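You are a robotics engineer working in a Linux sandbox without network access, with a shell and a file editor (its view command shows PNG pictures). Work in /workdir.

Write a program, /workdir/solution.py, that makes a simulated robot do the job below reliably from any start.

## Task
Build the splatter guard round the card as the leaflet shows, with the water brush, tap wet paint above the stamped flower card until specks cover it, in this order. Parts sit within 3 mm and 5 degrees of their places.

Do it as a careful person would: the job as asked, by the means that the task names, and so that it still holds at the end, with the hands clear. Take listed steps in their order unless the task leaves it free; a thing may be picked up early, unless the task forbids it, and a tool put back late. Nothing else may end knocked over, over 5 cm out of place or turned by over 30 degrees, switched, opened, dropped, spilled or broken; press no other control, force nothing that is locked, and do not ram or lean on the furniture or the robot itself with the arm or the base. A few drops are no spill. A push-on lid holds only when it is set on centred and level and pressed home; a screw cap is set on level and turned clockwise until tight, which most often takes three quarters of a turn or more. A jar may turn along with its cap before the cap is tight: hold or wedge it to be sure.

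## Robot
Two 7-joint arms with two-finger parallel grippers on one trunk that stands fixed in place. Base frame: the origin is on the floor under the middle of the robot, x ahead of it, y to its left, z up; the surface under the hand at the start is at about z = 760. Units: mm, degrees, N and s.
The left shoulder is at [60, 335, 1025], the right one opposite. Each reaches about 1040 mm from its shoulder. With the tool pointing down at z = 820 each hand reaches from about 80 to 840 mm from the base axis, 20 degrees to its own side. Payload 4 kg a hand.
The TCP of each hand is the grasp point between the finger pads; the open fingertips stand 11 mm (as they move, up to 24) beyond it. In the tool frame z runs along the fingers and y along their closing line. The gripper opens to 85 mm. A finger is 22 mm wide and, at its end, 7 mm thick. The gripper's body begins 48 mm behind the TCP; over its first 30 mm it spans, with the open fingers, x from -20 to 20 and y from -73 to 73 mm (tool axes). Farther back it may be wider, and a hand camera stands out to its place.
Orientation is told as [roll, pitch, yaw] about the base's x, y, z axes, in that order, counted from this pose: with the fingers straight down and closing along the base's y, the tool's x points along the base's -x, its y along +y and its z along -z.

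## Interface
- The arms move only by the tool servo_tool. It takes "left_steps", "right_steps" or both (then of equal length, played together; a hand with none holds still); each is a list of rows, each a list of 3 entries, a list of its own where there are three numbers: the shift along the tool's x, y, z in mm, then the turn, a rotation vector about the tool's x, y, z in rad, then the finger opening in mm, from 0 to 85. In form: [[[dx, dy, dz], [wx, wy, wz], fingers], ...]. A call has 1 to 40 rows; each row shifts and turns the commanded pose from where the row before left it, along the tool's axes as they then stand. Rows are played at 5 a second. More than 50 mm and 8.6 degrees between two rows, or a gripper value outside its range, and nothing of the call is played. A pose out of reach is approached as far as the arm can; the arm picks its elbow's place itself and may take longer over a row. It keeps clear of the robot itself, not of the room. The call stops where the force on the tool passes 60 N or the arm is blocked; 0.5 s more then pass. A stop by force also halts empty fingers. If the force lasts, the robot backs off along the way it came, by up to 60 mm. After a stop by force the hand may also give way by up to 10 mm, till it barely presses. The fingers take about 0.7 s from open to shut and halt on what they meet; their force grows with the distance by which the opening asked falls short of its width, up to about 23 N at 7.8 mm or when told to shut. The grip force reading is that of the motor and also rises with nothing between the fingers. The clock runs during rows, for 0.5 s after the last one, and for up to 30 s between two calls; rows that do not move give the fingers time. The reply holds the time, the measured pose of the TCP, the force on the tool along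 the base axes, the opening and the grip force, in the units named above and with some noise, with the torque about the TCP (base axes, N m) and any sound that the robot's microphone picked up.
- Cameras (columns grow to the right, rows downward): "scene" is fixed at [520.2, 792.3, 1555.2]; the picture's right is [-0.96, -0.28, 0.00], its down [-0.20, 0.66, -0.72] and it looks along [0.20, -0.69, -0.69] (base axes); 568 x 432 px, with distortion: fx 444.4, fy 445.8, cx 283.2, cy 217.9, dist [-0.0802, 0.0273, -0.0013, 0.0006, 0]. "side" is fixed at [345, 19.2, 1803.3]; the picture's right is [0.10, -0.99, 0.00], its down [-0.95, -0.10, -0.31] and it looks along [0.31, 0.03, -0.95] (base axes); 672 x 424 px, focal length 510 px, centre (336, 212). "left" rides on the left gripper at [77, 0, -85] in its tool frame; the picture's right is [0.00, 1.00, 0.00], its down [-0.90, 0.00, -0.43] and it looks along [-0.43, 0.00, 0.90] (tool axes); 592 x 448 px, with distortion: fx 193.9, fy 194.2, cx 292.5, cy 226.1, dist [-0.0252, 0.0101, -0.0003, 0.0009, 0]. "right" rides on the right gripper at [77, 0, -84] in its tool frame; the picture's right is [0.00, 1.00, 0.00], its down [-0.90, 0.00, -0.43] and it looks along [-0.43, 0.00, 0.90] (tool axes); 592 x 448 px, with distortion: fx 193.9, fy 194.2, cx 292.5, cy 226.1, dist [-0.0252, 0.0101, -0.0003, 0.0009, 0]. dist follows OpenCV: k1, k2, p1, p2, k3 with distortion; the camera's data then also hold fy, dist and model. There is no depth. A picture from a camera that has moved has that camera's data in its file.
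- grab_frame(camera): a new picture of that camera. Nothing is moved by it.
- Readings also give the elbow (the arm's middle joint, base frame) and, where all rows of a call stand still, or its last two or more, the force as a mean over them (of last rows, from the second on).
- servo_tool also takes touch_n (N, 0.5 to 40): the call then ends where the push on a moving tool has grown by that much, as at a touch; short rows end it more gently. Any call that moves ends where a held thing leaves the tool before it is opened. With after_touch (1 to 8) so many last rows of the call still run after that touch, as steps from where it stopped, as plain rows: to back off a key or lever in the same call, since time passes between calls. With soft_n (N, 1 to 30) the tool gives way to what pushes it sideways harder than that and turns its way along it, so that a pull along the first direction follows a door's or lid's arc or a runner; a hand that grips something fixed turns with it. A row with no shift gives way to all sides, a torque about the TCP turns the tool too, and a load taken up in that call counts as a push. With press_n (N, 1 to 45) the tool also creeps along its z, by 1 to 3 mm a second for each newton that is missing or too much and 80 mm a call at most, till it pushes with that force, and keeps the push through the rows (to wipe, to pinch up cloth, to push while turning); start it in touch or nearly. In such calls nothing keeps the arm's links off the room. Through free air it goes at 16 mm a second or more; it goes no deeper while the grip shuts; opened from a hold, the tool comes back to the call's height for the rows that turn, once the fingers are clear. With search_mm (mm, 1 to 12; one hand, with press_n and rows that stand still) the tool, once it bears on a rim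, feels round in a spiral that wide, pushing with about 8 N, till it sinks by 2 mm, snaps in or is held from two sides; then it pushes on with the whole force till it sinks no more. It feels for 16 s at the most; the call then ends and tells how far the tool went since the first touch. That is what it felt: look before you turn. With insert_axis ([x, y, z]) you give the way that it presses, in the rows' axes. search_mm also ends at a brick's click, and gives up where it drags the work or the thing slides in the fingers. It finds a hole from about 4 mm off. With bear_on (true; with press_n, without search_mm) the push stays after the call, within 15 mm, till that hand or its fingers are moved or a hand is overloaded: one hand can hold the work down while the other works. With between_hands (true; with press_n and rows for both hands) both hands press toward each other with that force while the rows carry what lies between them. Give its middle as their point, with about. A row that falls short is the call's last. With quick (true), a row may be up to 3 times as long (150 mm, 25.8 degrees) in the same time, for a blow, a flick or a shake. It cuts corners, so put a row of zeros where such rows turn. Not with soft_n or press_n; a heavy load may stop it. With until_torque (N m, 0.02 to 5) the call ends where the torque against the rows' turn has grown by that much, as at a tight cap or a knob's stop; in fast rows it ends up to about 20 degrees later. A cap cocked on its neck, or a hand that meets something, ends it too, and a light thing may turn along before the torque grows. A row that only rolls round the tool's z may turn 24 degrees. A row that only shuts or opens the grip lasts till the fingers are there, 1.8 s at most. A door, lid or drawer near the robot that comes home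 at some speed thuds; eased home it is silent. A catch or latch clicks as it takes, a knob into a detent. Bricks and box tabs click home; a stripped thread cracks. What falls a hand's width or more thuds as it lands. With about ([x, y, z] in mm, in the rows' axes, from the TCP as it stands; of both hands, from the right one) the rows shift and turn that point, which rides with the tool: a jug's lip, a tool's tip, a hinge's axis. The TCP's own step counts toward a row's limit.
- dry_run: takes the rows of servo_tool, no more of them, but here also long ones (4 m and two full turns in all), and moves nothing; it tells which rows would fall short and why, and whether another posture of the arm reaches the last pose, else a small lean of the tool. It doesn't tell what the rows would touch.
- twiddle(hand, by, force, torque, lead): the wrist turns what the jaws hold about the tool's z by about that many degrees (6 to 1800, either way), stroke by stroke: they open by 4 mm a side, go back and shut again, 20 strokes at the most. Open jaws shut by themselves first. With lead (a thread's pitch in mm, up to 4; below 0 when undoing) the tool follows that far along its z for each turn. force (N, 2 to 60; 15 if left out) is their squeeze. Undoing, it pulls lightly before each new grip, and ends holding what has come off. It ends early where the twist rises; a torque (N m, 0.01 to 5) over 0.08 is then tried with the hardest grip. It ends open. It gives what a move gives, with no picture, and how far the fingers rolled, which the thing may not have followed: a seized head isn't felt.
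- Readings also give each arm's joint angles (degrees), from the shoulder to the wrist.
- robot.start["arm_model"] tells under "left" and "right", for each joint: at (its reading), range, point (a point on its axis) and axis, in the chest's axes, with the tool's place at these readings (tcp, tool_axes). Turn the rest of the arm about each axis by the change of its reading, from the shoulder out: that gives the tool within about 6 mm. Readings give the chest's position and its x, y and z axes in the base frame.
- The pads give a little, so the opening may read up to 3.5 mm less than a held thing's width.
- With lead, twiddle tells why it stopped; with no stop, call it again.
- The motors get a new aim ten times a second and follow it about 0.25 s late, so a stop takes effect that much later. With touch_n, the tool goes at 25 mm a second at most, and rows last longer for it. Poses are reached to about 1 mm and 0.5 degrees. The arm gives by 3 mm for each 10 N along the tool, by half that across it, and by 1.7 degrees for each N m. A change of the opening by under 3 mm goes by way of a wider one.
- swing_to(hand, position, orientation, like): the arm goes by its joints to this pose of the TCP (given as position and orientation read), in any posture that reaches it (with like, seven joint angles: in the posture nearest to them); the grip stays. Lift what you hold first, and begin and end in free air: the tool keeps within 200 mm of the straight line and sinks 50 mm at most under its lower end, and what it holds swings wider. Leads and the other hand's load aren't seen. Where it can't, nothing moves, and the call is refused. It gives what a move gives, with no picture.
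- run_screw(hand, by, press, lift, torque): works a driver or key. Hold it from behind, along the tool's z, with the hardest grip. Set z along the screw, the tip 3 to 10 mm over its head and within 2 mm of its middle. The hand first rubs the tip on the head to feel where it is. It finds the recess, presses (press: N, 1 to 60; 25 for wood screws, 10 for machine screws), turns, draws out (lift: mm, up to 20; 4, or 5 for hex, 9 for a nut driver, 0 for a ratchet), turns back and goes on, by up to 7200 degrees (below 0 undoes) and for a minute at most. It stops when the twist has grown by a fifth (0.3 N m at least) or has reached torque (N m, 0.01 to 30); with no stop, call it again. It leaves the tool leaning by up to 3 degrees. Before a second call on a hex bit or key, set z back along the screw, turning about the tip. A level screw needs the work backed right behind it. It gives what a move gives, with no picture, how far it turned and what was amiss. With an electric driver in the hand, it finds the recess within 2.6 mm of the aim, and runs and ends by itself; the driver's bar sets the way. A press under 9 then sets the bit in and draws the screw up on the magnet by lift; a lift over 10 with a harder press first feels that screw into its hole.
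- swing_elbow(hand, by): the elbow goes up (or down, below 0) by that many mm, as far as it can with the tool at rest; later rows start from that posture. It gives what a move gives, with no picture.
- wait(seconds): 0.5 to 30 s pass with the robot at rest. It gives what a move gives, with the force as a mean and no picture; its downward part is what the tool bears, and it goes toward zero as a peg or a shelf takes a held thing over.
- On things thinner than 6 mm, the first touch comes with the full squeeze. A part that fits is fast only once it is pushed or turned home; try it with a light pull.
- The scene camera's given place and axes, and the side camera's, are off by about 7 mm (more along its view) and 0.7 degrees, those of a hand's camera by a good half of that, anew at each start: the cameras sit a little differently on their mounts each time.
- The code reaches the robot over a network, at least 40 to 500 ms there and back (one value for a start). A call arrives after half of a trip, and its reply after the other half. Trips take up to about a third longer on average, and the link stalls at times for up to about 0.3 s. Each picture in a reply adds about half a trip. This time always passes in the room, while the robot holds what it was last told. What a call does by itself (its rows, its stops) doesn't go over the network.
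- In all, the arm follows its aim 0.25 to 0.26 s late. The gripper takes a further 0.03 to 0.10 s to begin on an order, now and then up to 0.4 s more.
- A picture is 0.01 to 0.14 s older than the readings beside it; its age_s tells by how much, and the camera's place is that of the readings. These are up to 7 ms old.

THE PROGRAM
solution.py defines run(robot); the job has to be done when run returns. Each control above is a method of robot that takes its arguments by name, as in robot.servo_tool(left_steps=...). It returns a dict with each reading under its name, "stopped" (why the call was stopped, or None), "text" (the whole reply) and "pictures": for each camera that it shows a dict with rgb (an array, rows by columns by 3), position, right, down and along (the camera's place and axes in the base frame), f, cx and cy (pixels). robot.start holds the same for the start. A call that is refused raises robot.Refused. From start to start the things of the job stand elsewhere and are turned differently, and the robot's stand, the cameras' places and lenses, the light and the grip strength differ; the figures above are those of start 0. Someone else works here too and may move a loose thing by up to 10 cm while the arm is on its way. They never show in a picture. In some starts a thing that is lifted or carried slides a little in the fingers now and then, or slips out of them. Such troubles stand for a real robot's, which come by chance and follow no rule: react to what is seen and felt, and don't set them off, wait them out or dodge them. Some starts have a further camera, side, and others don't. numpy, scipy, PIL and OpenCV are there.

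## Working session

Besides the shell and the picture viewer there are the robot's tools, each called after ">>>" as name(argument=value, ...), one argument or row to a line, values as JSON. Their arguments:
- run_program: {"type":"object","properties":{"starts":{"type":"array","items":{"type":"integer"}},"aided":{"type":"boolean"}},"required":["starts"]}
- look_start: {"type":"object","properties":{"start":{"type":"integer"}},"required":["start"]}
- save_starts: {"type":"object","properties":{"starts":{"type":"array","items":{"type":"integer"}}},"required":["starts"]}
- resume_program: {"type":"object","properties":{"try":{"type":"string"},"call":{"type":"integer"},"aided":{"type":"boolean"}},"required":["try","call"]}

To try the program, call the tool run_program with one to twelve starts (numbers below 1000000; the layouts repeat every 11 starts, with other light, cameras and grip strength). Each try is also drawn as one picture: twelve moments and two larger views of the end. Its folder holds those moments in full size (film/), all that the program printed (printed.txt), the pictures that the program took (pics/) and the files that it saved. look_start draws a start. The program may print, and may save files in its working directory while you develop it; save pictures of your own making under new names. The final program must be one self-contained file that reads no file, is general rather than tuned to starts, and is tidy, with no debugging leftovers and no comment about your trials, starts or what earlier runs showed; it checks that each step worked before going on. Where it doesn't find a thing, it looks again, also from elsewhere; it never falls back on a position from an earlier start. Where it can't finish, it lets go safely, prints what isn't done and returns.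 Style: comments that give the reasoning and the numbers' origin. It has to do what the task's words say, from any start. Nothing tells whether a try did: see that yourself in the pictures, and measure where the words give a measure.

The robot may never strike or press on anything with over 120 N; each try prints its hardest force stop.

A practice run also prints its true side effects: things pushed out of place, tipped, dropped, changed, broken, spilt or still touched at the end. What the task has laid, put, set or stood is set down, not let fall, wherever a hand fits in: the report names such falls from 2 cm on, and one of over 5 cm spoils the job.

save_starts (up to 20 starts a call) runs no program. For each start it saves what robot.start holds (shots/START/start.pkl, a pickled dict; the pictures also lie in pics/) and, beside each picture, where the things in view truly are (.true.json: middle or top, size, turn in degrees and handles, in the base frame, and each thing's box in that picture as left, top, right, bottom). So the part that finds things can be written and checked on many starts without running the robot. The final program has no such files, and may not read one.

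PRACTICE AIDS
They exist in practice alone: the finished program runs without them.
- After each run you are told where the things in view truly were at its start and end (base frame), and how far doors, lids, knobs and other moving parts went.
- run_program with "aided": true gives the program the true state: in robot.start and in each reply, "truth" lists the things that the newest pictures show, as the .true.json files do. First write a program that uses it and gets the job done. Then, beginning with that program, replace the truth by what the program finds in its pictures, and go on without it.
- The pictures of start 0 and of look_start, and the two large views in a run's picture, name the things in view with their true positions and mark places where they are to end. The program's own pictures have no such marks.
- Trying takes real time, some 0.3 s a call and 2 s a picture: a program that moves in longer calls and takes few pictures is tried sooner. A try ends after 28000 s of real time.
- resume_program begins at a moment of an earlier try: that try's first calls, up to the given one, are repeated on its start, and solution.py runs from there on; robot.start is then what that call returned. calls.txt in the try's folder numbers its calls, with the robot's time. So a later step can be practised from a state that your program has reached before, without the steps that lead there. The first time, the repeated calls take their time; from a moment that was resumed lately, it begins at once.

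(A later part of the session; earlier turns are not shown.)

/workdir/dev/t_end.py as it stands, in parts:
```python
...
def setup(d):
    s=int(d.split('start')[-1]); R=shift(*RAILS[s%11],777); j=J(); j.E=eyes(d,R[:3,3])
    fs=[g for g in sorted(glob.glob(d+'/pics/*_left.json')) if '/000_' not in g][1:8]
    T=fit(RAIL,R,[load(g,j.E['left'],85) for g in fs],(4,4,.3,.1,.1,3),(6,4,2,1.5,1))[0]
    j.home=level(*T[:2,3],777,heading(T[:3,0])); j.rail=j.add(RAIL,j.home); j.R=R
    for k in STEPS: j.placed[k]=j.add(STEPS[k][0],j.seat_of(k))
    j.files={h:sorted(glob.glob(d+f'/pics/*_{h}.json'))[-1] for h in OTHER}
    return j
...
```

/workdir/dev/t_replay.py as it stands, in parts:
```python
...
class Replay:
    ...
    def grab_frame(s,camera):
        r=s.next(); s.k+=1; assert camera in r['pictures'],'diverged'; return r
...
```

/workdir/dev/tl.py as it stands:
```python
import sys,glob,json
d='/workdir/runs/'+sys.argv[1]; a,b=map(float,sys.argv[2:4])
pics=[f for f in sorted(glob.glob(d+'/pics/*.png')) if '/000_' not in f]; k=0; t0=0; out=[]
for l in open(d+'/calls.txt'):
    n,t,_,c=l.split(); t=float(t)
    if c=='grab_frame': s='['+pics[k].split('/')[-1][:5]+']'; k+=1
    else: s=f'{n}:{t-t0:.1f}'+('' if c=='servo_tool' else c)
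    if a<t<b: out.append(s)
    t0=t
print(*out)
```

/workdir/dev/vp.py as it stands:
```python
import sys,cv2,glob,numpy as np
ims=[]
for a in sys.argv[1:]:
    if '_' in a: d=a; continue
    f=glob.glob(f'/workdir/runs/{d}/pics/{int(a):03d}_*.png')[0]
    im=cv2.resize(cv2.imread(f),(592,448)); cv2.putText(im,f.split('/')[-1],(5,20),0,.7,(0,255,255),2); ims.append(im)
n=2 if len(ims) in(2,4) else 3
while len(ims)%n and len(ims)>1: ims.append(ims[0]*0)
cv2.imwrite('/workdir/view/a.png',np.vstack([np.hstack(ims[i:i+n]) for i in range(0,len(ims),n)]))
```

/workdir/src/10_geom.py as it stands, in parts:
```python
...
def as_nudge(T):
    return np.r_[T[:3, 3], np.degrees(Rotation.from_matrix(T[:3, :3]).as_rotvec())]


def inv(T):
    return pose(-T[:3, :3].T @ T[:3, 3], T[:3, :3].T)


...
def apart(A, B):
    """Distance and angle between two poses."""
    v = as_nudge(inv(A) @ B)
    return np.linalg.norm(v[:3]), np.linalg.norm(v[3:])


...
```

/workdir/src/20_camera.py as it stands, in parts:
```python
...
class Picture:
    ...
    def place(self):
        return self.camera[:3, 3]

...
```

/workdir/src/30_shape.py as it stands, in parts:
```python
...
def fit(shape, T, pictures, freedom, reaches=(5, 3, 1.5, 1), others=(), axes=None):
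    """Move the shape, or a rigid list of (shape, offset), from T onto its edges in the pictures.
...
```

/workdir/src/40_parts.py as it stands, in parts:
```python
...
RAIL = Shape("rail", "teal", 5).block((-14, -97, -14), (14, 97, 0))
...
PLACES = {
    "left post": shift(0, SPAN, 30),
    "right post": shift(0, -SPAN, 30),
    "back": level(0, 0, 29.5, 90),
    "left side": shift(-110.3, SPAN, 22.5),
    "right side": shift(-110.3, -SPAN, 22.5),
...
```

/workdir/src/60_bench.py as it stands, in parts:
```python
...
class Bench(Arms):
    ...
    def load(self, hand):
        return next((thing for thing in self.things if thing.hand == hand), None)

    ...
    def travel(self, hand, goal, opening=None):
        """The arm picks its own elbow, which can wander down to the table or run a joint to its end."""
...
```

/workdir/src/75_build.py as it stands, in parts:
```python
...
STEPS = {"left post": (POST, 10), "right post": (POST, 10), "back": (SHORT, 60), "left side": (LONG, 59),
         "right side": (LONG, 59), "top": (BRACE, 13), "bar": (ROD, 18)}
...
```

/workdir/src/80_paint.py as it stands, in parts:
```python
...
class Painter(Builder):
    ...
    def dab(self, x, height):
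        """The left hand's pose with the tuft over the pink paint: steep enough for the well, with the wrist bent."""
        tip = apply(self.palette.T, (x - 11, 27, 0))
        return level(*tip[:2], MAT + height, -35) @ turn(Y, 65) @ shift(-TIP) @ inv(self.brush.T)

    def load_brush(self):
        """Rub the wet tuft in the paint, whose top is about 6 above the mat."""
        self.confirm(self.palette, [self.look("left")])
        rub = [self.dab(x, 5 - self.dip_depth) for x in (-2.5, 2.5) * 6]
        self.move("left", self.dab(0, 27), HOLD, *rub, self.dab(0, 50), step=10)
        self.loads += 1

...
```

View /workdir/view/a.png

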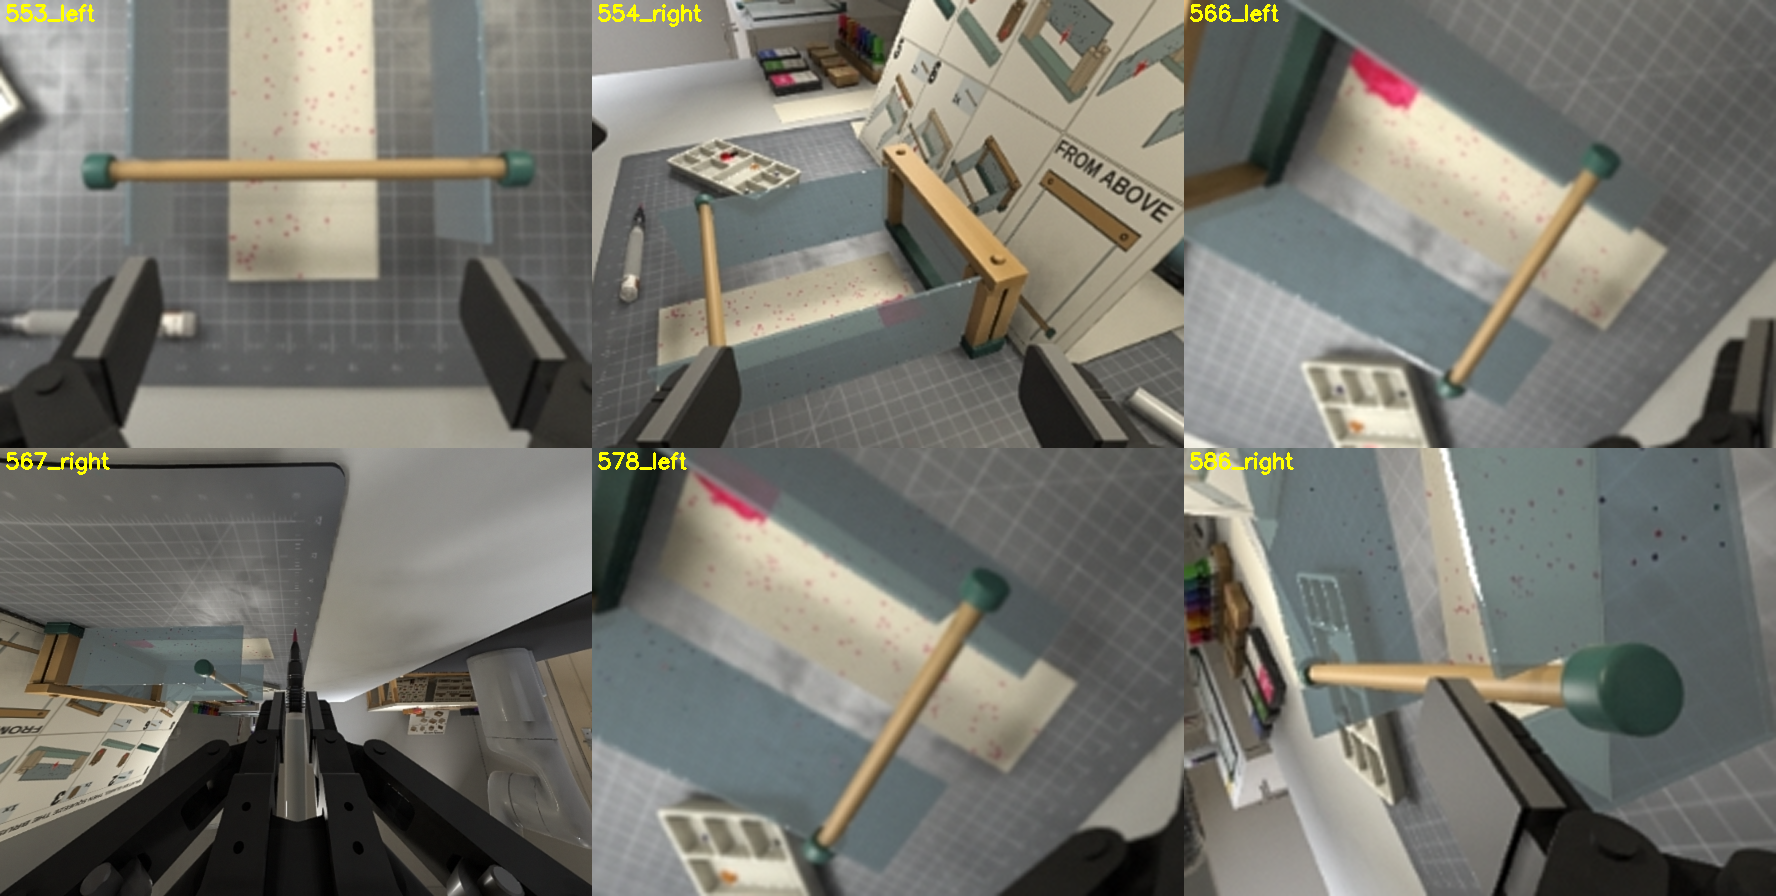

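```bash
cd /workdir && for n in 586 592 608 618; do cat runs/102_start318/pics/${n}_right.json | cut -c1-160; echo; done; cat > solution.py <<'E'
def run(robot):
    print(robot.start["text"][:3000])
    for c in ("scene", "right", "left"):
        robot.grab_frame(camera=c)
    print([ (t.get("name"), t.get("middle")) for t in robot.grab_frame(camera="right").get("truth", [])])
E
grep -n "def hand_boxes" -A22 src/*.py; grep -n "def finger_boxes" -A14 src/*.py; cat dev/main_f.py | head -120
```

```text
{"position": [556.0, 141.0, 908.1], "right": [-0.3342, -0.0085, -0.9424], "down": [-0.8356, 0.4652, 0.2921], "along": [0.436, 0.8851, -0.1627], "f": 193.9, "cx"

{"position": [557.1, 281.6, 911.9], "right": [-0.3277, -0.0101, -0.9448], "down": [-0.8371, 0.4667, 0.2853], "along": [0.4381, 0.8843, -0.1614], "f": 193.9, "cx

{"position": [558.0, 285.4, 909.9], "right": [-0.3293, -0.0008, -0.9442], "down": [-0.8369, 0.4634, 0.2914], "along": [0.4374, 0.8861, -0.1532], "f": 193.9, "cx

{"position": [555.8, 229.0, 916.3], "right": [0.0006, -1.0, 0.0033], "down": [-0.9972, -0.0009, -0.0754], "along": [0.0754, -0.0032, -0.9972], "f": 193.9, "cx":

src/20_camera.py:18:def hand_boxes(opening, slices=1):
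src/20_camera.py-19-    """Boxes (low corner, high corner) in the tool frame that enclose the hand.
src/20_camera.py-20-
src/20_camera.py-21-    Pads and body follow the task's figures, the links and the rest the hand's
src/20_camera.py-22-    outline in the other hand's camera. More slices follow the links more closely.
src/20_camera.py-23-    """
src/20_camera.py-24-    g, t = opening / 2, fingertip(opening)
src/20_camera.py-25-    crank = np.radians(39 - 0.54 * opening)
src/20_camera.py-26-    knuckle = np.array([30.6 + 31.7 * np.cos(crank), -83.5 + 31.7 * np.sin(crank)])
src/20_camera.py-27-    side = [((-11, g, t - 38), (11, g + 7, t)), ((-8, g + 7, t - 40), (8, g + 12.5, t - 7))]
src/20_camera.py-28-    for a, b, half in (((g + 7.5, t - 44.5), (g + 25.5, t - 51), 13.5), ((g + 25.5, t - 51), knuckle, 13.5),
src/20_camera.py-29-                       ((13.2, -77.5), (g + 7.5, t - 44.5), 19.5)):
src/20_camera.py-30-        joints = np.linspace(a, b, slices + 1)
src/20_camera.py-31-        for p, q in zip(joints, joints[1:]):
src/20_camera.py-32-            side.append(((-half, *(np.minimum(p, q) - 5.5)), (half, *(np.maximum(p, q) + 5.5))))
src/20_camera.py-33-    boxes = side + [((x0, -y1, z0), (x1, -y0, z1)) for (x0, y0, z0), (x1, y1, z1) in side]
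src/20_camera.py-34-    return np.array(boxes + [((-20, -knuckle[0] - 5.5, -100), (20, knuckle[0] + 5.5, -63)),
src/20_camera.py-35-                             ((-38, -38, -240), (38, 38, -80)),
src/20_camera.py-36-                             ((-47, -47, -355), (47, 47, -240)),
src/20_camera.py-37-                             ((-56, -16, -125), (-35, 16, -78)),
src/20_camera.py-38-                             ((35, -48, -180), (86, 48, -128)),
src/20_camera.py-39-                             ((60, -16, -120), (100, 16, -79))], float)
src/20_camera.py-40-
src/20_camera.py:42:def finger_boxes(opening):
src/20_camera.py-43-    """The part of the hand that its own camera sees."""
src/20_camera.py-44-    return hand_boxes(opening, 4)[:-5]
src/20_camera.py-45-
src/20_camera.py-46-
src/20_camera.py-47-def ray_hits(origin, points, boxes, short=0.0):
src/20_camera.py-48-    """Which lines of sight from origin to the points enter a box over `short` before they end."""
src/20_camera.py-49-    d = points - origin
src/20_camera.py-50-    length = np.linalg.norm(d, axis=-1)
src/20_camera.py-51-    enter, leave = -np.inf, np.inf
src/20_camera.py-52-    for k in range(3):
src/20_camera.py-53-        rate = 1 / np.where(np.abs(d[:, k]) < 1e-9, 1e-9, d[:, k])
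src/20_camera.py-54-        a, b = np.outer(boxes[:, 0, k] - origin[k], rate), np.outer(boxes[:, 1, k] - origin[k], rate)
src/20_camera.py-55-        enter, leave = np.maximum(enter, np.minimum(a, b)), np.minimum(leave, np.maximum(a, b))
src/20_camera.py-56-    return ((enter < leave) & (leave > 0) & (enter * length < length - short)).any(0)
import traceback
_run=run
def run(robot):
    try: _run(Spy(robot))
    except Exception: log(traceback.format_exc()); raise
```

>>> resume_program(
  try="102_start318",
  call=547,
  aided=true,
)

```text
start 318: the program ran to its end; ended at 1102 s after 4 calls; force stops 0; side effects: card was pushed out of place; water brush/cap was dropped, not set down; picture: runs/103_start318/film.png
truly, at the start (base frame, mm): grooved post middle [500.0, -216.0, 799.0], turned -10.0 degrees; long guard panel middle [591.0, -35.0, 805.0], turned 0.0 degrees; grooved post middle [657.0, -153.0, 812.0], turned -90.0 degrees; long guard panel middle [591.0, -73.0, 805.0], turned 0.0 degrees; short guard panel middle [587.0, -111.0, 798.0], turned 0.0 degrees; wooden guard brace middle [583.0, -355.0, 765.0], turned -42.0 degrees; wooden tapping rod middle [587.0, -235.0, 786.0], turned -89.0 degrees; water brush middle [610.0, 66.0, 770.0], turned 90.0 degrees; stamped flower card middle [643.0, 228.0, 763.0], its own corners [[535.0, 272.0, 763.0], [536.0, 183.0, 763.0], [752.0, 185.0, 763.0], [751.0, 273.0, 763.0]], 100% lying open; small project board middle [587.0, -135.0, 773.0], turned -90.0 degrees; water brush head middle [540.0, 66.0, 770.0], turned 90.0 degrees; sponge middle [745.0, -375.0, 776.0]; paper towel middle [775.0, -230.0, 760.0], its own corners [[721.0, -169.0, 760.0], [710.0, -279.0, 760.0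], [829.0, -291.0, 760.0], [840.0, -182.0, 760.0]], 100% lying open; rinse jar middle [800.0, -100.0, 801.0], turned -90.0 degrees; cutting mat middle [701.0, 300.0, 761.0], turned -90.0 degrees
truly, at the end (base frame, mm): grooved post middle [778.0, 311.0, 808.0], turned 65.0 degrees; long guard panel middle [684.0, 378.0, 799.0], turned -36.0 degrees; grooved post middle [719.0, 163.0, 808.0], turned -25.0 degrees; long guard panel middle [623.0, 224.0, 799.0], turned -33.0 degrees; short guard panel middle [749.0, 237.0, 806.0], turned 69.0 degrees; wooden guard brace middle [749.0, 238.0, 842.0], turned 68.0 degrees; wooden tapping rod middle [595.0, 336.0, 823.0], turned 158.0 degrees; water brush middle [533.0, 307.0, 914.0], turned -148.0 degrees; stamped flower card middle [637.0, 311.0, 763.0], its own corners [[588.0, 416.0, 763.0], [528.0, 351.0, 763.0], [687.0, 205.0, 763.0], [747.0, 270.0, 763.0]], 100% lying open; water brush head middle [572.0, 250.0, 900.0], turned -148.0 degrees; water brush tuft middle [589.0, 225.0, 894.0], turned to 0.0 degrees (shut 0.0, open 65.0); cutting mat middle [701.0, 300.0, 761.0], turned -90.0 degrees; green guard rail middle [749.0, 237.0, 770.0], turned -112.0 degrees; porcelain palette middle [645.0, 522.0, 771.0], turned -35.0 degrees; splatter guard leaflet middle [884.0, 310.0, 902.0], turned -90.0 degrees; brush cover middle [856.0, 44.0, 771.0], turned 20.0 degrees
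truly, parts that move: black lamp head turns from 0 (shut) to 35 (open) degrees: -0 at the start, -0 to -0 on the way, -0 at the end; white lamp head turns from 0 (shut) to 35 (open) degrees: -0 at the start, -0 to -0 on the way, -0 at the end; water brush tuft turns from 0 (shut) to 65 (open) degrees: 0 at the start, 0 to 0 on the way, 0 at the end
t: 1101.3
left_position: [518.5, 325.0, 915.0]
left_orientation: [54.8, 70.6, -178.3]
left_force: [0.1, -0.3, -0.5]
left_mean force: [0.53, -0.3, -0.03]
left_torque: [0.0, 0.0, -0.02]
left_gripper_width: 13.3
left_finger_force: 6.4
left_joint angles: [-70.8, 63.6, -43.9, 119.5, -66.5, 43.6, 145.5]
left_elbow: [175.9, 687.7, 1218.9]
right_position: [573.9, 253.1, 900.2]
right_orientation: [-74.2, -10.8, 125.3]
right_force: [0.9, 0.0, 0.2]
right_mean force: [-0.36, -0.21, -0.26]
right_torque: [0.03, 0.01, -0.02]
right_gripper_width: 85.3
right_finger_force: 0.1
right_joint angles: [95.3, 86.9, 80.8, 99.7, -165.9, 41.7, -14.1]
right_elbow: [31.6, 92.1, 1042.7]
left joints allow a turn about the tool's z of: [160.0, -330.0]
right joints allow a turn about the tool's z of: [180.0, -110.0]
chest position: [0.0, 0.0, 1024.8]
chest axes: [[1.0, 0.0, 0.0], [0.0, 1.0, 0.0], [0.0, 0.0, 1.0]]
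[('grooved post', None), ('long guard panel', None), ('grooved post', None), ('long guard panel', None), ('short guard panel', None), ('wooden guard brace', None), ('wooden tapping rod', None), ('water brush', None), ('stamped flower card', None), ('water brush head', None), ('water brush tuft', None), ('cutting mat', None), ('green guard rail', None), ('porcelain palette', None), ('splatter guard leaflet', None), ('brush cover', None)]
```

```bash
cd /workdir && cp old/final_101.py solution.py; ls runs/103_start318/film runs/103_start318/pics | head -40 | tr '\n' ' '; sed -n '505,550p' runs/102_start318/calls.txt | tr '\n' ';' | sed 's/ s servo_tool//g'; python3 - <<'E'
import cv2,glob,numpy as np
fs=['runs/102_start318/film/09_975s.png','runs/102_start318/film/10_1140s.png']+sorted(glob.glob('runs/103_start318/pics/*scene.png'))[-1:]+sorted(glob.glob('runs/103_start318/pics/*right.png'))[-1:]
ims=[cv2.resize(cv2.imread(f),(592,448)) for f in fs]
cv2.imwrite('view/a.png',np.vstack([np.hstack(ims[:2]),np.hstack(ims[2:])]))
E
echo; grep -n "class Spy" -A32 dev/*.py | head -70; ls -d runs/09* runs/08* | tr '\n' ' '
```

```text
runs/103_start318/film: 00_0s.png 01_71s.png 02_101s.png 03_150s.png 04_219s.png 05_274s.png 06_389s.png 07_489s.png 08_672s.png 09_926s.png 10_1027s.png 11_1102s.png  runs/103_start318/pics: 600_scene.json 600_scene.png 601_right.json 601_right.png 602_left.json 602_left.png 603_right.json 603_right.png 505 1014.2 s grab_frame;506 1017.8;507 1022.1;508 1022.2 s grab_frame;509 1023.6;510 1026.2;511 1027.2;512 1029.3;513 1031.1;514 1037.5;515 1041.7;516 1041.8 s grab_frame;517 1041.9 s grab_frame;518 1043.5;519 1046.1;520 1047.3;521 1048.5;522 1049.6;523 1050.6;524 1052.2;525 1054.3;526 1055.5;527 1057.1;528 1057.2 s grab_frame;529 1066.3;530 1072.9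;531 1077.0;532 1080.2;533 1081.8;534 1083.0;535 1083.0 s grab_frame;536 1085.3;537 1086.5;538 1087.8;539 1089.9;540 1091.3;541 1091.4 s grab_frame;542 1092.7;543 1093.6;544 1095.9;545 1097.1;546 1099.1;547 1101.3;548 1104.9;549 1107.1;550 1108.5;
dev/devkit.py:10:class Spy:
dev/devkit.py-11-    """logs calls, keeps pictures and the newest truth"""
dev/devkit.py-12-    def __init__(s, robot):
dev/devkit.py-13-        s.r, s.start, s.Refused, s.n, s.truth = robot, robot.start, robot.Refused, 0, robot.start.get('truth')
dev/devkit.py-14-        s.seen = {}; s.read = robot.start; s.c0 = time.process_time()
dev/devkit.py-15-    def __getattr__(s, name):
dev/devkit.py-16-        def call(**kw):
dev/devkit.py-17-            cpu = time.process_time() - s.c0
dev/devkit.py-18-            try: r = getattr(s.r, name)(**kw)
dev/devkit.py-19-            except s.Refused as e: log('REFUSED',name,e); raise
dev/devkit.py-20-            s.n += 1
dev/devkit.py-21-            s.truth = r.get('truth', s.truth)
dev/devkit.py-22-            for nm in {t['name'] for t in s.truth or []}: s.seen[nm]=[t for t in s.truth if t['name']==nm]
dev/devkit.py-23-            if 't' in r:
dev/devkit.py-24-                s.read = r
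dev/devkit.py-25-                hs = [h for h in OTHER if h + '_steps' in kw or kw.get('hand') == h] or ['left']
dev/devkit.py-26-                extra = {k: str(v)[:75 if k=='stopped' else 200] for k, v in r.items() if not k.startswith(('stopped in', 'left_', 'right_', 'chest', 'left joints', 'right joints')) and k not in ('text', 't', 'truth', 'pictures') and v}
dev/devkit.py-27-                log(f"#{s.n+BASE} t{r['t']}", name if name != 'servo_tool' else '', *[f"{h[0].upper()}{len(kw.get(h+'_steps',[]))} {r[h+'_position']} F{r[h+'_force']} w{r[h+'_gripper_width']}" + (f" q{np.round(r[h+'_joint angles']).astype(int).tolist()} e{r[h+'_elbow'][2]:.0f}" if len(kw.get(h+'_steps',[]))>7 and 'touch_n' not in kw else '') for h in hs], {k: (np.round(np.array(v,float),2).tolist()) for k, v in kw.items() if 'steps' not in k and k!='hand'} or '', extra or '', f'cpu{cpu:.1f}' if cpu > 1 else '')
dev/devkit.py-28-            elif name == 'grab_frame':
dev/devkit.py-29-                pickle.dump(dict(r, read={k: v for k, v in s.read.items() if k not in ('pictures', 'truth')}), open(f'p{s.n+BASE:03d}.pkl', 'wb'))
dev/devkit.py-30-                log(f"#{s.n+BASE} pic {kw['camera']}", f'cpu{cpu:.1f}' if cpu > 1 else '')
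dev/devkit.py-31-            elif 'fall short' in r['text']: log(f'#{s.n}', r['text'])
dev/devkit.py-32-            s.c0 = time.process_time()
dev/devkit.py-33-            return r
dev/devkit.py-34-        return call
dev/devkit.py-35-    def true(s, word):
dev/devkit.py-36-        return [(t['centre'], t.get('yaw'), t.get('tilt'), t.get('foot_top_z'), t.get('now')) for t in s.truth or [] if word in t['name']]
dev/devkit.py-37-def save(s,name):
dev/devkit.py-38-    ix=lambda t: None if t is None else s.things.index(t)
dev/devkit.py-39-    pickle.dump(dict(eyes={h:(e.mount,e.gain) for h,e in s.eyes.items()},things=[dict(vars(t),shape=t.shape.name,grasp=t.grasp and tuple(t.grasp)) for t in s.things],
dev/devkit.py-40-        refs={k:ix(v) for k,v in vars(s).items() if isinstance(v,Thing)},placed={k:ix(t) for k,t in s.placed.items()},
dev/devkit.py-41-        rest={k:v for k,v in vars(s).items() if k not in ('robot','last','eyes','things','placed') and not isinstance(v,Thing)},read={k:v for k,v in s.last.items() if k not in('pictures','truth')}),open(f'{name}_{s.robot.n+BASE}.state','wb')); log('SAVED',name,'call',s.robot.n+BASE)
dev/devkit.py-42-def restore(s,f):
runs/080_start224 runs/080_start225 runs/080_start226 runs/080_start227 runs/080_start228 runs/080_start229 runs/080_start230 runs/080_start231 runs/080_start232 runs/080_start233 runs/080_start234 runs/080_start235 runs/081_start225 runs/082_start220 runs/082_start228 runs/082_start229 runs/082_start231 runs/083_start236 runs/083_start237 runs/083_start238 runs/083_start239 runs/083_start240 runs/083_start241 runs/083_start242 runs/083_start243 runs/083_start244 runs/083_start245 runs/083_start246 runs/084_start247 runs/084_start248 runs/084_start249 runs/084_start250 runs/084_start251 runs/084_start252 runs/084_start253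 runs/084_start254 runs/084_start255 runs/084_start256 runs/084_start257 runs/084_start258 runs/085_start257 runs/086_start254 runs/087_start254 runs/088_start254 runs/089_start259 runs/089_start260 runs/089_start261 runs/089_start262 runs/089_start263 runs/089_start264 runs/089_start265 runs/089_start266 runs/089_start267 runs/089_start268 runs/089_start269 runs/089_start270 runs/090_start271 runs/090_start272 runs/090_start273 runs/090_start274 runs/090_start275 runs/090_start276 runs/090_start277 runs/090_start278 runs/090_start279 runs/090_start280 runs/090_start281 runs/090_start282 runs/091_start283 runs/091_start284 runs/091_start285 runs/091_start286 runs/091_start287 runs/091_start288 runs/091_start289 runs/091_start290 runs/091_start291 runs/091_start292 runs/091_start293 runs/091_start294 runs/093_start289 runs/094_start289 runs/095_start289 runs/096_start289 runs/097_start289 runs/098_start289 runs/099_start289 
```

View /workdir/view/a.png

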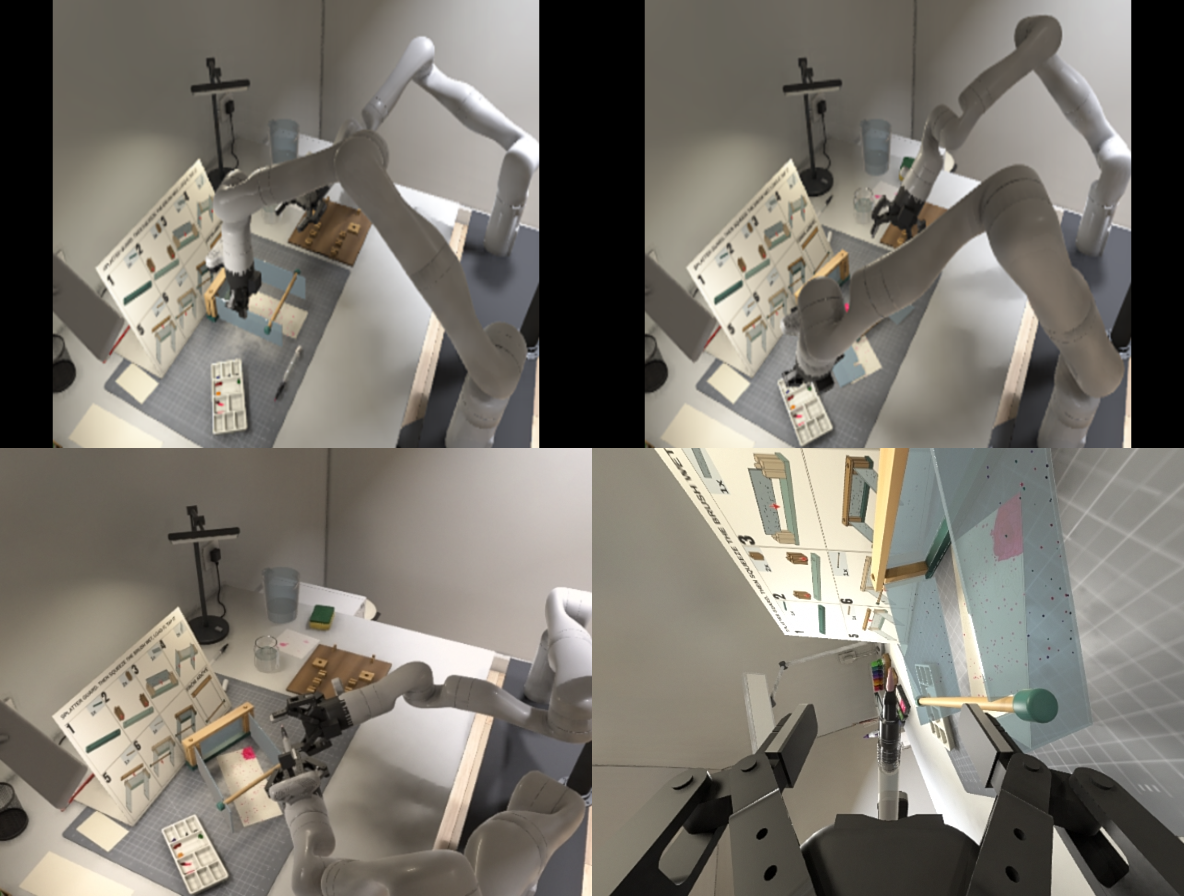

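```bash
cd /workdir && cat > /tmp/w.py <<'E'
MAIN=1
exec(open('/workdir/dev/t_end.py').read())
log=lambda *a:None
d='/workdir/runs/102_start318'; j=setup(d)
fr=[(RAIL,np.eye(4))]+[(STEPS[m][0],PLACES[m]) for m in STEPS]
ims=[]
for n,h,o in ((566,'left',29),(578,'left',13),(586,'right',85)):
    p=load(d+f'/pics/{n:03d}_{h}.json',j.E[h],o)
    U,s=fit(fr,j.home,[p],(2,2,.05,.02,.02,1),(5,3,1.5,1)); print(n,h,as_nudge(inv(j.home)@U).round(1),round(s,2),p.place.round())
E
python3 /tmp/w.py; grep -h -B1 -A0 "quick" runs/084_start25*/printed.txt | grep -o "R13 .*e[0-9]*" | sed 's/F\[[^]]*\]//' | awk 'NR%4==0' | cut -c1-110 | head -16; python3 dev/tl.py 102_start307 690 1010; python3 dev/vp.py 102_start318 428 442 451 455 463 469 478 491 498
```

```text
566 left [-0.7 -0.5  0.   0.  -0.   0.3] 0.77 [ 558.    0. 1091.]
578 left [-0.6 -0.5  0.   0.  -0.   0.3] 0.73 [ 557.    0. 1034.]
586 right [ 0.5 -1.4 -0.  -0.  -0.  -0.9] 0.24 [555. 148. 909.]
311:1.5 312:1.8 313:3.9 314:6.2 315:1.8 316:1.5 317:1.4 318:1.6 319:1.9 320:1.4 [362_r] 322:1.6 323:2.0 324:1.0 325:2.0 326:1.4 327:1.8 328:2.8 329:2.9 [372_l] 331:6.1 332:3.0 333:2.9 334:1.7 335:1.4 [378_r] 337:4.0 338:2.5 339:1.4 340:1.4 341:1.4 342:1.5 343:1.6 344:2.6 345:1.5 [389_r] 347:1.5 348:1.5 349:1.4 350:1.1 351:1.7 352:1.6 353:1.5 354:2.0 355:2.4 356:2.9 357:4.0 [401_r] [402_l] 360:6.0 361:5.9 362:2.8 363:1.9 364:1.4 [409_r] 366:4.0 367:2.9 368:1.3 369:1.6 370:3.0 371:1.0 [416_r] 373:1.6 374:1.2 375:1.7 376:2.2 377:2.0 378:2.2 379:2.6 380:3.7 [425_r] [426_l] 383:6.0 384:4.8 385:3.3 386:1.6 387:1.4 [433_r] 389:4.0 390:2.4 391:1.4 392:1.4 393:1.4 394:1.5 395:1.6 396:2.0 397:1.4 [443_r] 399:1.6 400:1.2 401:1.8 402:1.4 403:2.0 404:2.4 405:2.7 406:3.5 [453_r] [454_l] 409:6.0 410:4.8 411:3.3 412:1.6 413:1.5 [460_r] 415:3.9 416:2.5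 417:1.4 418:1.6 419:1.8 420:1.6 [467_r] 422:1.5 423:1.3 424:1.8 425:1.4 426:2.0 427:2.2 428:2.9 429:3.7 [477_r] [478_l] 432:5.9 433:4.8 434:3.3 435:1.8 436:1.4 [484_r] 438:2.3 439:1.4 440:1.6 441:1.9 442:1.4 [490_r] 444:1.6 445:1.2 446:2.0 447:1.4 448:2.0 449:2.5 450:3.9 451:2.4 452:1.4 453:1.4 454:1.7 455:1.8 456:1.5 [505_r] 458:1.5 459:1.4 460:1.4 461:1.4 462:1.2 463:2.0 464:1.4 465:2.1 466:2.0 467:2.8 468:3.5 [517_r] [518_l]
```

View /workdir/view/a.png

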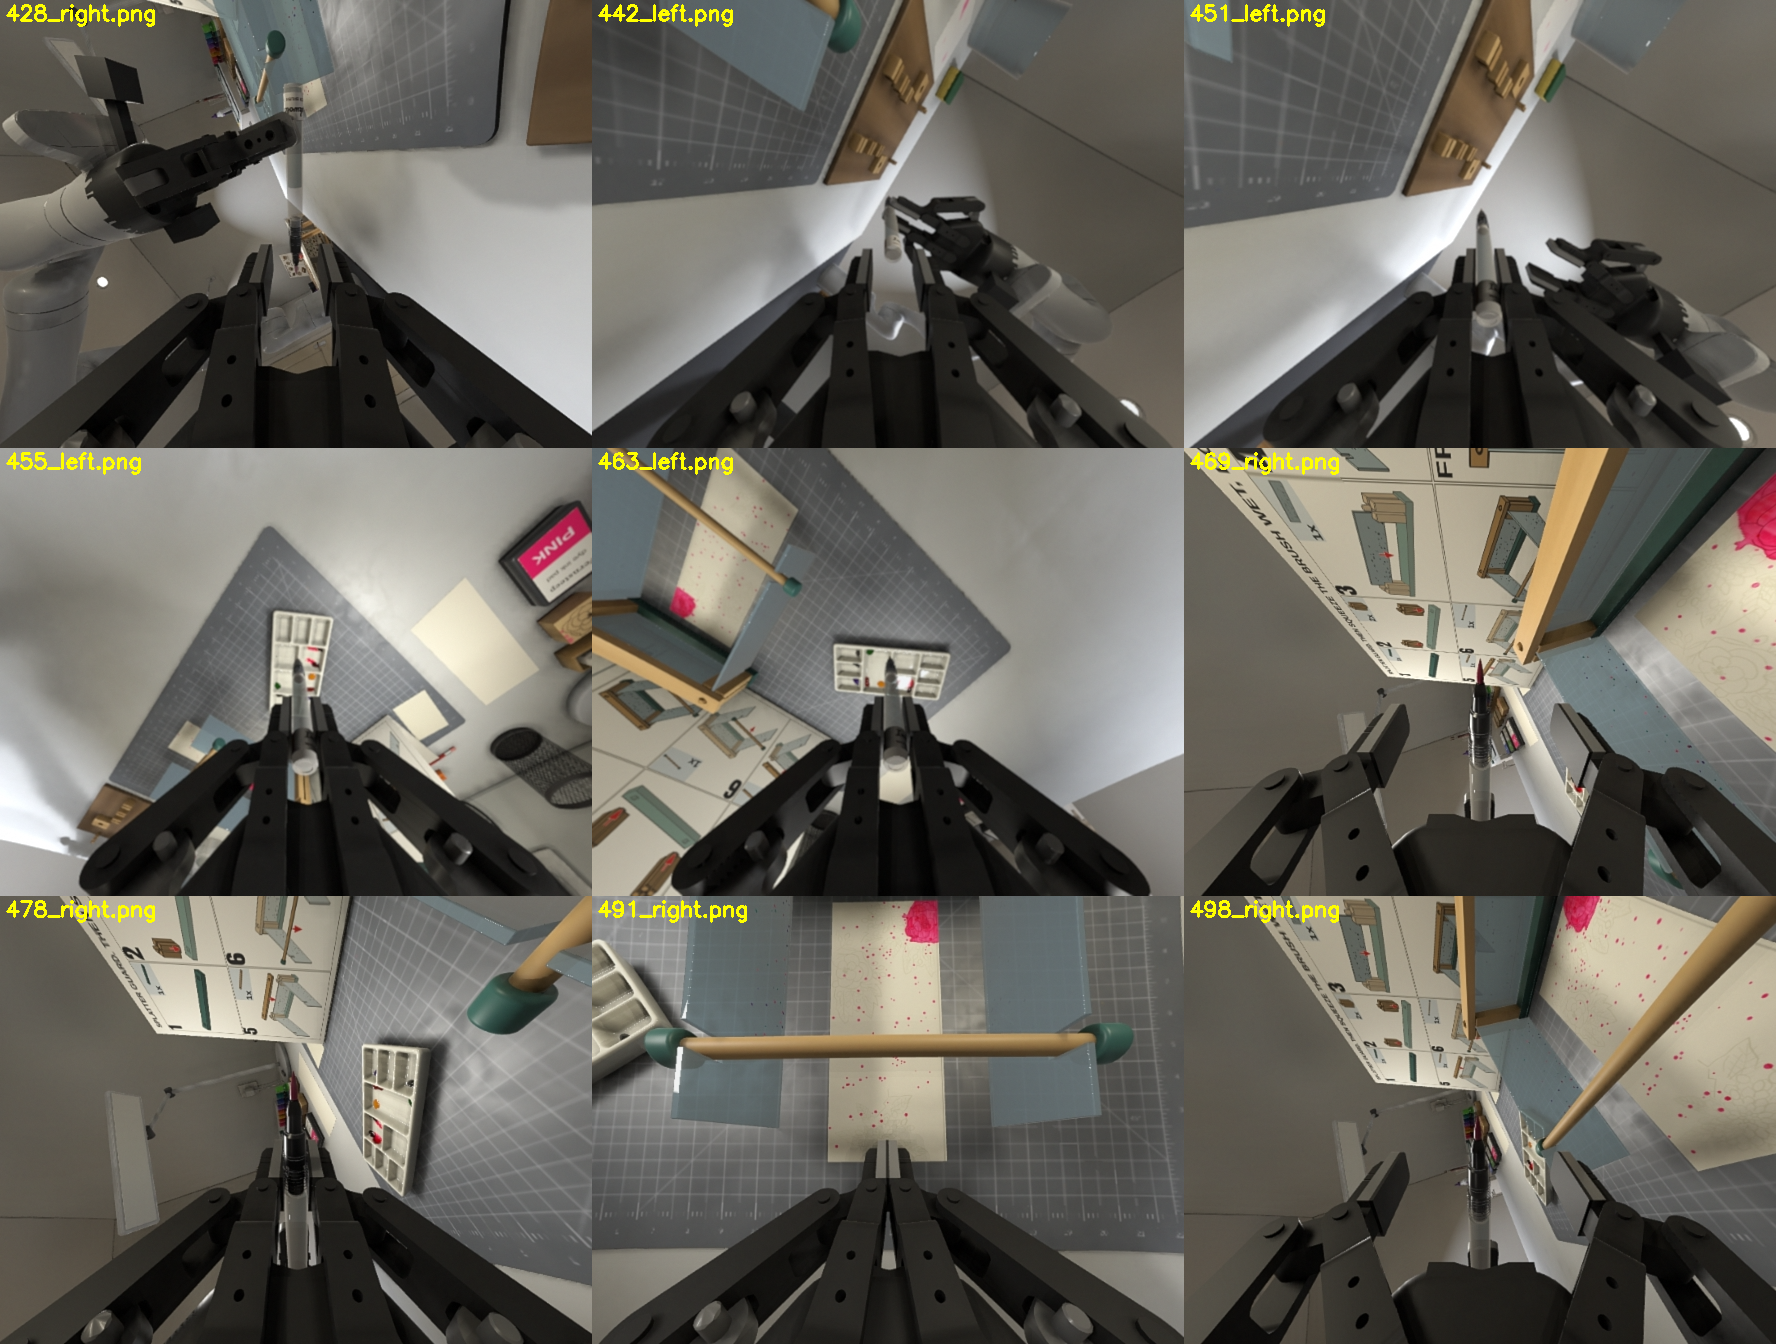

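```bash
cd /workdir && python3 - <<'E'
p='src/80_paint.py'; s=open(p).read()
old='''        """Rub the wet tuft in the paint, whose top is about 6 above the mat."""
'''
new=old+'''        if max(apart(self.dab(0, 60), self.aim["left"])) > 8:       # from elsewhere, the guard may be in the way
            self.travel("left", self.dab(0, 60))
'''
assert s.count(old)==1
open(p,'w').write(s.replace(old,new))
E
for f in $(grep -l "quick" runs/0[5-8]*/printed.txt | tail -14); do echo $f; grep "quick" $f | grep -o "R1[0-9] .*e[0-9]* " | sed 's/F\[[^]]*\]//' | awk 'NR%4==1' | cut -c1-100; done | head -50; grep -n "self\.move(\|self\.go(\|self\.go_both(\|move_both(" src/7*.py src/80*.py | cut -c1-170
```

```text
runs/078_start222/printed.txt
R15 [694.6, 211.0, 940.5]  w85.2 q[22, 61, -36, 87, -16, -41, -60] e1231 
src/70_survey.py:28:                self.go_both({hand: [tool(self.aim[hand][:3, 3] + step, 35), *REST] for hand in OTHER})
src/70_survey.py:50:                self.go_both({hand: [within_reach(hand, T), *REST] for hand, T in goals.items()})
src/75_build.py:107:                self.move("left", hover, HOLD, step=6)
src/75_build.py:113:            self.move("left", shift(z=5) @ self.aim["left"], *REST)
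src/75_build.py:130:            self.move("left", frame @ shift(z=height) @ PLACES[name] @ inv(thing.T), *REST, step=3)
src/75_build.py:140:        self.move("left", 68, 76, T @ shift(z=4), 85, HOLD, step=4)
src/75_build.py:141:        self.move("left", way[0], HOLD, step=6, swing=3)
src/75_build.py:142:        self.move("left", way[1], step=5)
src/75_build.py:143:        self.move("left", way[2], *REST)
src/75_build.py:207:            self.move(other, shift(z=6) @ press, HOLD, step=10)
src/75_build.py:209:            self.move(other, shift(z=-4) @ self.aim[other], HOLD)       # some 6 N, by the arm's give
src/75_build.py:211:            self.move(hand, shift(z=-15) @ end, shift(z=30) @ end, step=4)
src/75_build.py:213:            self.move(other, press @ shift(z=-60), step=10)
src/80_paint.py:69:        self.move("left", self.dab(0, 27), HOLD, *rub, self.dab(0, 50), step=10)
src/80_paint.py:106:        self.move("right", goals["right"], *REST)
src/80_paint.py:110:        self.move("right", self.aim["right"] @ shift(z=-90), 0)
src/80_paint.py:113:    def move_both(self, poses, **options):
src/80_paint.py:115:        stopped = self.go_both({hand: [T[hand] for T in poses] + REST for hand in OTHER}, **options)
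src/80_paint.py:127:            if self.move_both([self.hands_at(shift(*share * back) @ B, at) for share in shares]) < 6:
src/80_paint.py:139:        self.move("left", self.where(self.brush) @ PEN, *REST, step=5)
src/80_paint.py:141:            self.move("left", 0, *REST, 20.5)
src/80_paint.py:144:        self.move("right", 85, *REST)
src/80_paint.py:155:        self.move_both([self.hands_at(B, stroke=s) for s in STROKE], quick=True, step=149, swing=25)
```

```bash
cd /workdir && python3 dev/final_cards.py 102; sed -n 42,75p dev/devkit.py | cut -c1-260; cat dev/mk.sh; ls dev/main*
```

```text
def restore(s,f):
    global BASE
    BASE=int(f.split('_')[-1][:-6])
    d=pickle.load(open(f,'rb')); sh={x.name:x for x in globals().values() if isinstance(x,Shape)}
    for h,e in s.eyes.items(): e.mount,e.gain=d['eyes'][h]
    for v in d['things']:
        t=s.add(None,None); vars(t).update(v,shape=sh[v['shape']],grasp=v['grasp'] and Grasp(*v['grasp']))
    vars(s).update(d['rest']); vars(s).update({k:s.things[i] for k,i in d['refs'].items()}); s.placed={k:s.things[i] for k,i in d['placed'].items()}
BASE=0
def true_error(s,name):
    tr=getattr(s.robot,'seen',{}); w={POST:'post',SHORT:'short',LONG:'long',BRACE:'brace',ROD:'rod'}[STEPS[name][0]]
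    r=tr.get('green guard rail'); c=[t for k,v in tr.items() if w in k for t in v]
    if not(r and c): return ''
    R=level(*r[0]['centre'][:2],777,r[0]['yaw']+90); e=[(apply(inv(R),t['centre'])-PLACES[name][:3,3]-[0,0,1.5*(w=='post')],t['yaw'],t.get('tilt')) for t in c]
    return *min(e,key=lambda x:np.linalg.norm(x[0])),r[0]['centre']
def true_brush(s):
    g=lambda n:[np.array(x['centre']) for x in s.robot.truth or [] if x['name']==n]
    b,f=g('water brush'),g('water brush tuft') or g('water brush head')
    if not(b and f): return ''
    L=inv(s.where(s.brush)); return apply(L,b[0]),apply(L,f[0])
_OLD=np.zeros((0,3))
def log_specks(s,p,frame,pts,counts,shares):
    global _OLD
    now=apply(inv(frame),pts); new=[q for q in now if not len(_OLD) or np.linalg.norm(_OLD-q,axis=1).min()>1.5]; _OLD=np.vstack([_OLD,*new])
    np.save(f'new{s.robot.n+BASE:03d}.npy',np.reshape(new,(-1,3)))
    G=apply(frame,plane_grid(np.arange(125,-125,-.4),np.arange(85,-85,-.4),0))
    cv2.imwrite(f'card{s.robot.n+BASE:03d}.png',np.clip(sample(p.balanced(),p.project(G),cv2.INTER_CUBIC),0,255).astype(np.uint8)[...,::-1])
    log('  specks',len(now),'new',len(new),'mid',np.median(np.reshape(new or [[0,0,0]],(-1,3)),0)[:2].round(),'sd',np.std(np.reshape(new or [[0,0,0]],(-1,3)),0)[:2].round(),'cells',counts.T.tolist(),'shares',(shares.T*9.9).astype(int).tolist())
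def true_thing(s,shape):
    w=shape.name.split()[0]
    return 'TRUE',[(t['centre'],t.get('yaw'),t.get('tilt')) for k,v in getattr(s.robot,'seen',{}).items() if w in k and 'cover' not in k for t in v]
#!/bin/sh
# mk.sh file... : dev build
cd /workdir; cat src/[1-9]*.py dev/devkit.py "$@" > solution.py; python3 -m py_compile solution.py
dev/main_a.py
dev/main_b.py
dev/main_c.py
dev/main_d.py
dev/main_f.py
dev/main_g.py
dev/main_h.py
dev/main_r.py
dev/main_r2.py
dev/main_s.py
dev/main_t.py
dev/main_u.py
dev/main_x.py
```

View /workdir/view/a.png

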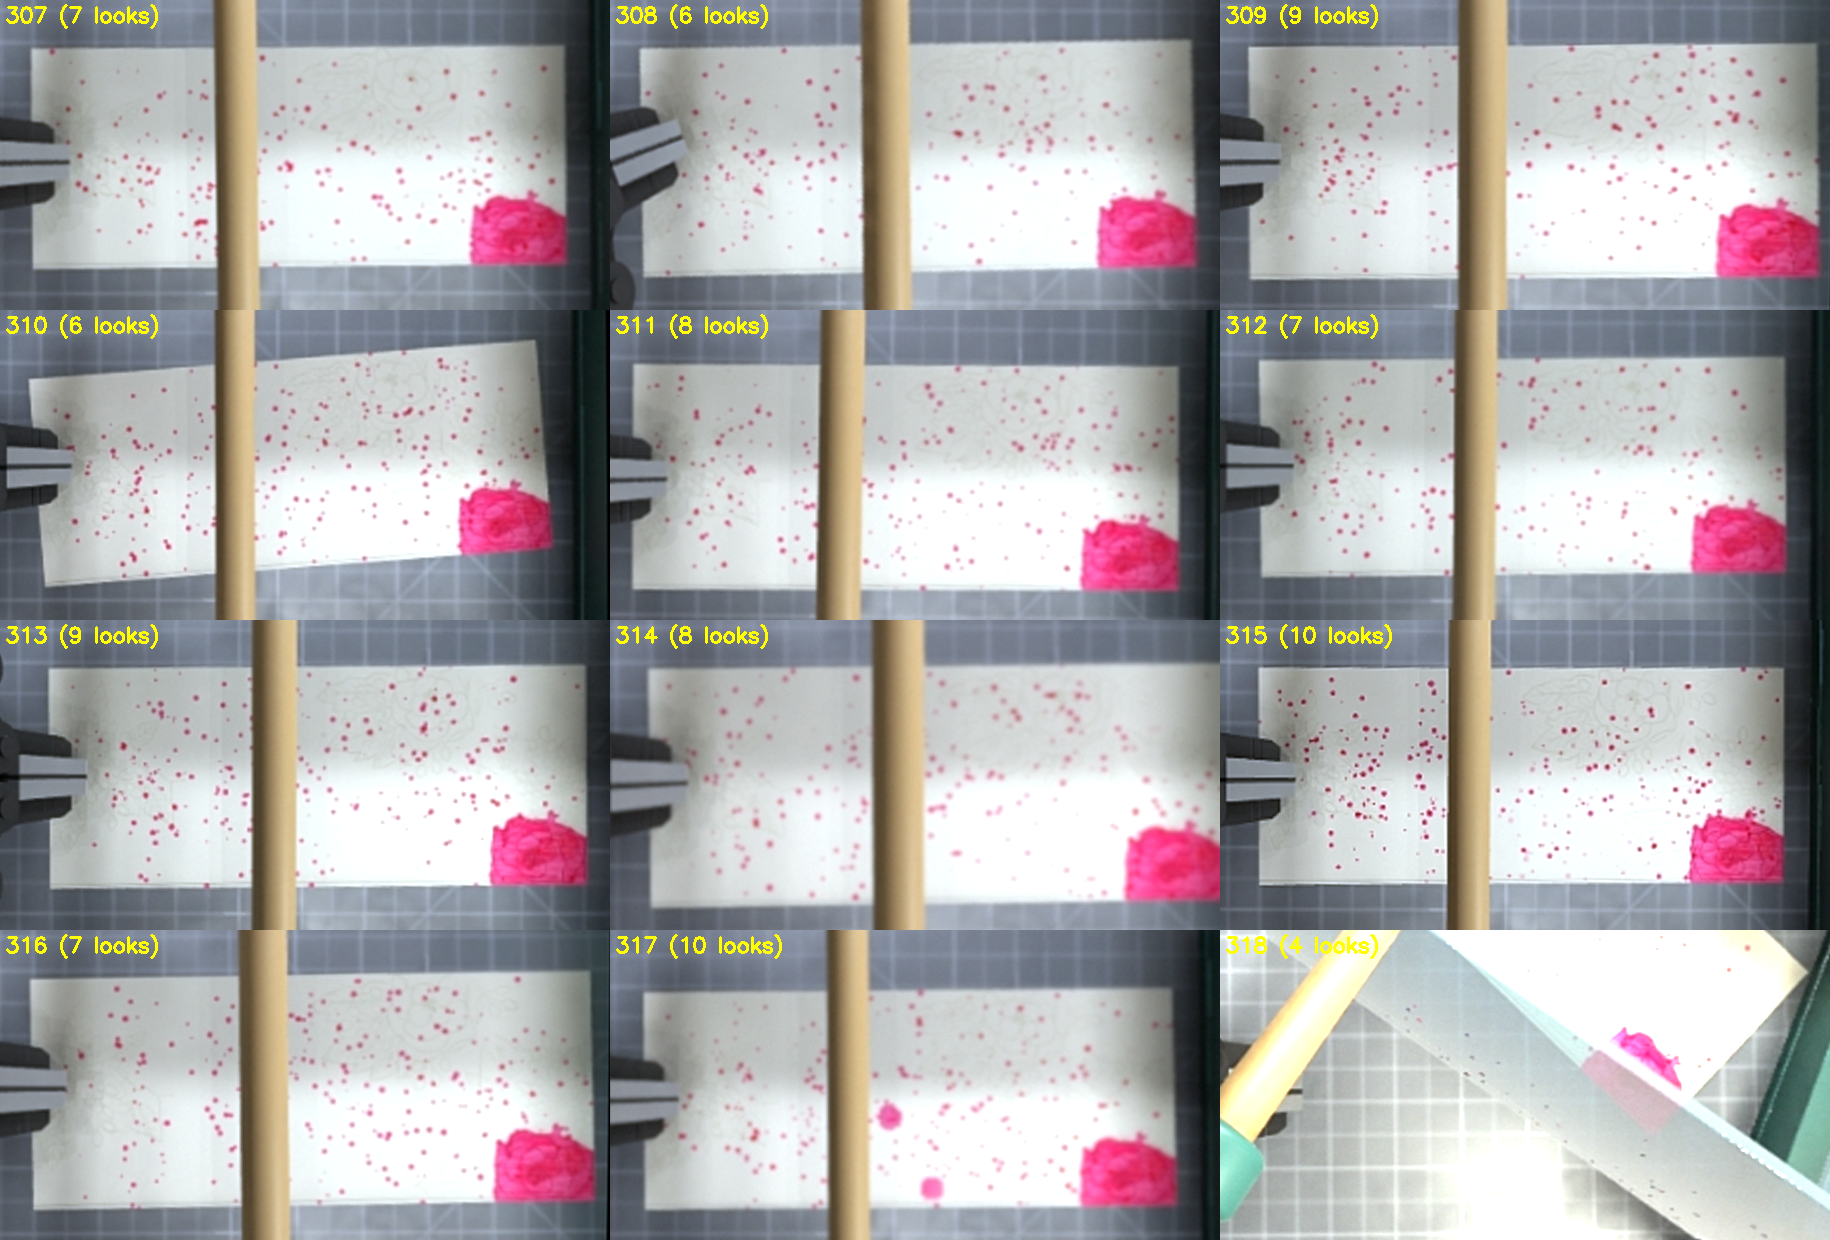

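```bash
cd /workdir && for f in $(grep -l "quick" runs/*/printed.txt | tail -40); do echo "$(echo $f | cut -d/ -f2) $(grep "quick" $f | grep -o "R1[0-9] .*e[0-9]* " | grep -o "q\[.*" | awk 'NR%5==1' | head -2| tr '\n' ' ')"; done; python3 - <<'E'
import pickle,glob
s=pickle.load(open(sorted(glob.glob('/workdir/shots/*/start.pkl'))[0],'rb'))
m=s['arm_model']['right']
print([j.get('range') for j in (m['joints'] if 'joints' in m else [])] or m.keys())
E
```

```text
026_start0 
035_start0 
078_start222 q[22, 61, -36, 87, -16, -41, -60] e1231  
dict_keys(['at', 'range', 'point', 'axis', 'slides', 'tcp', 'tool_axes'])
```

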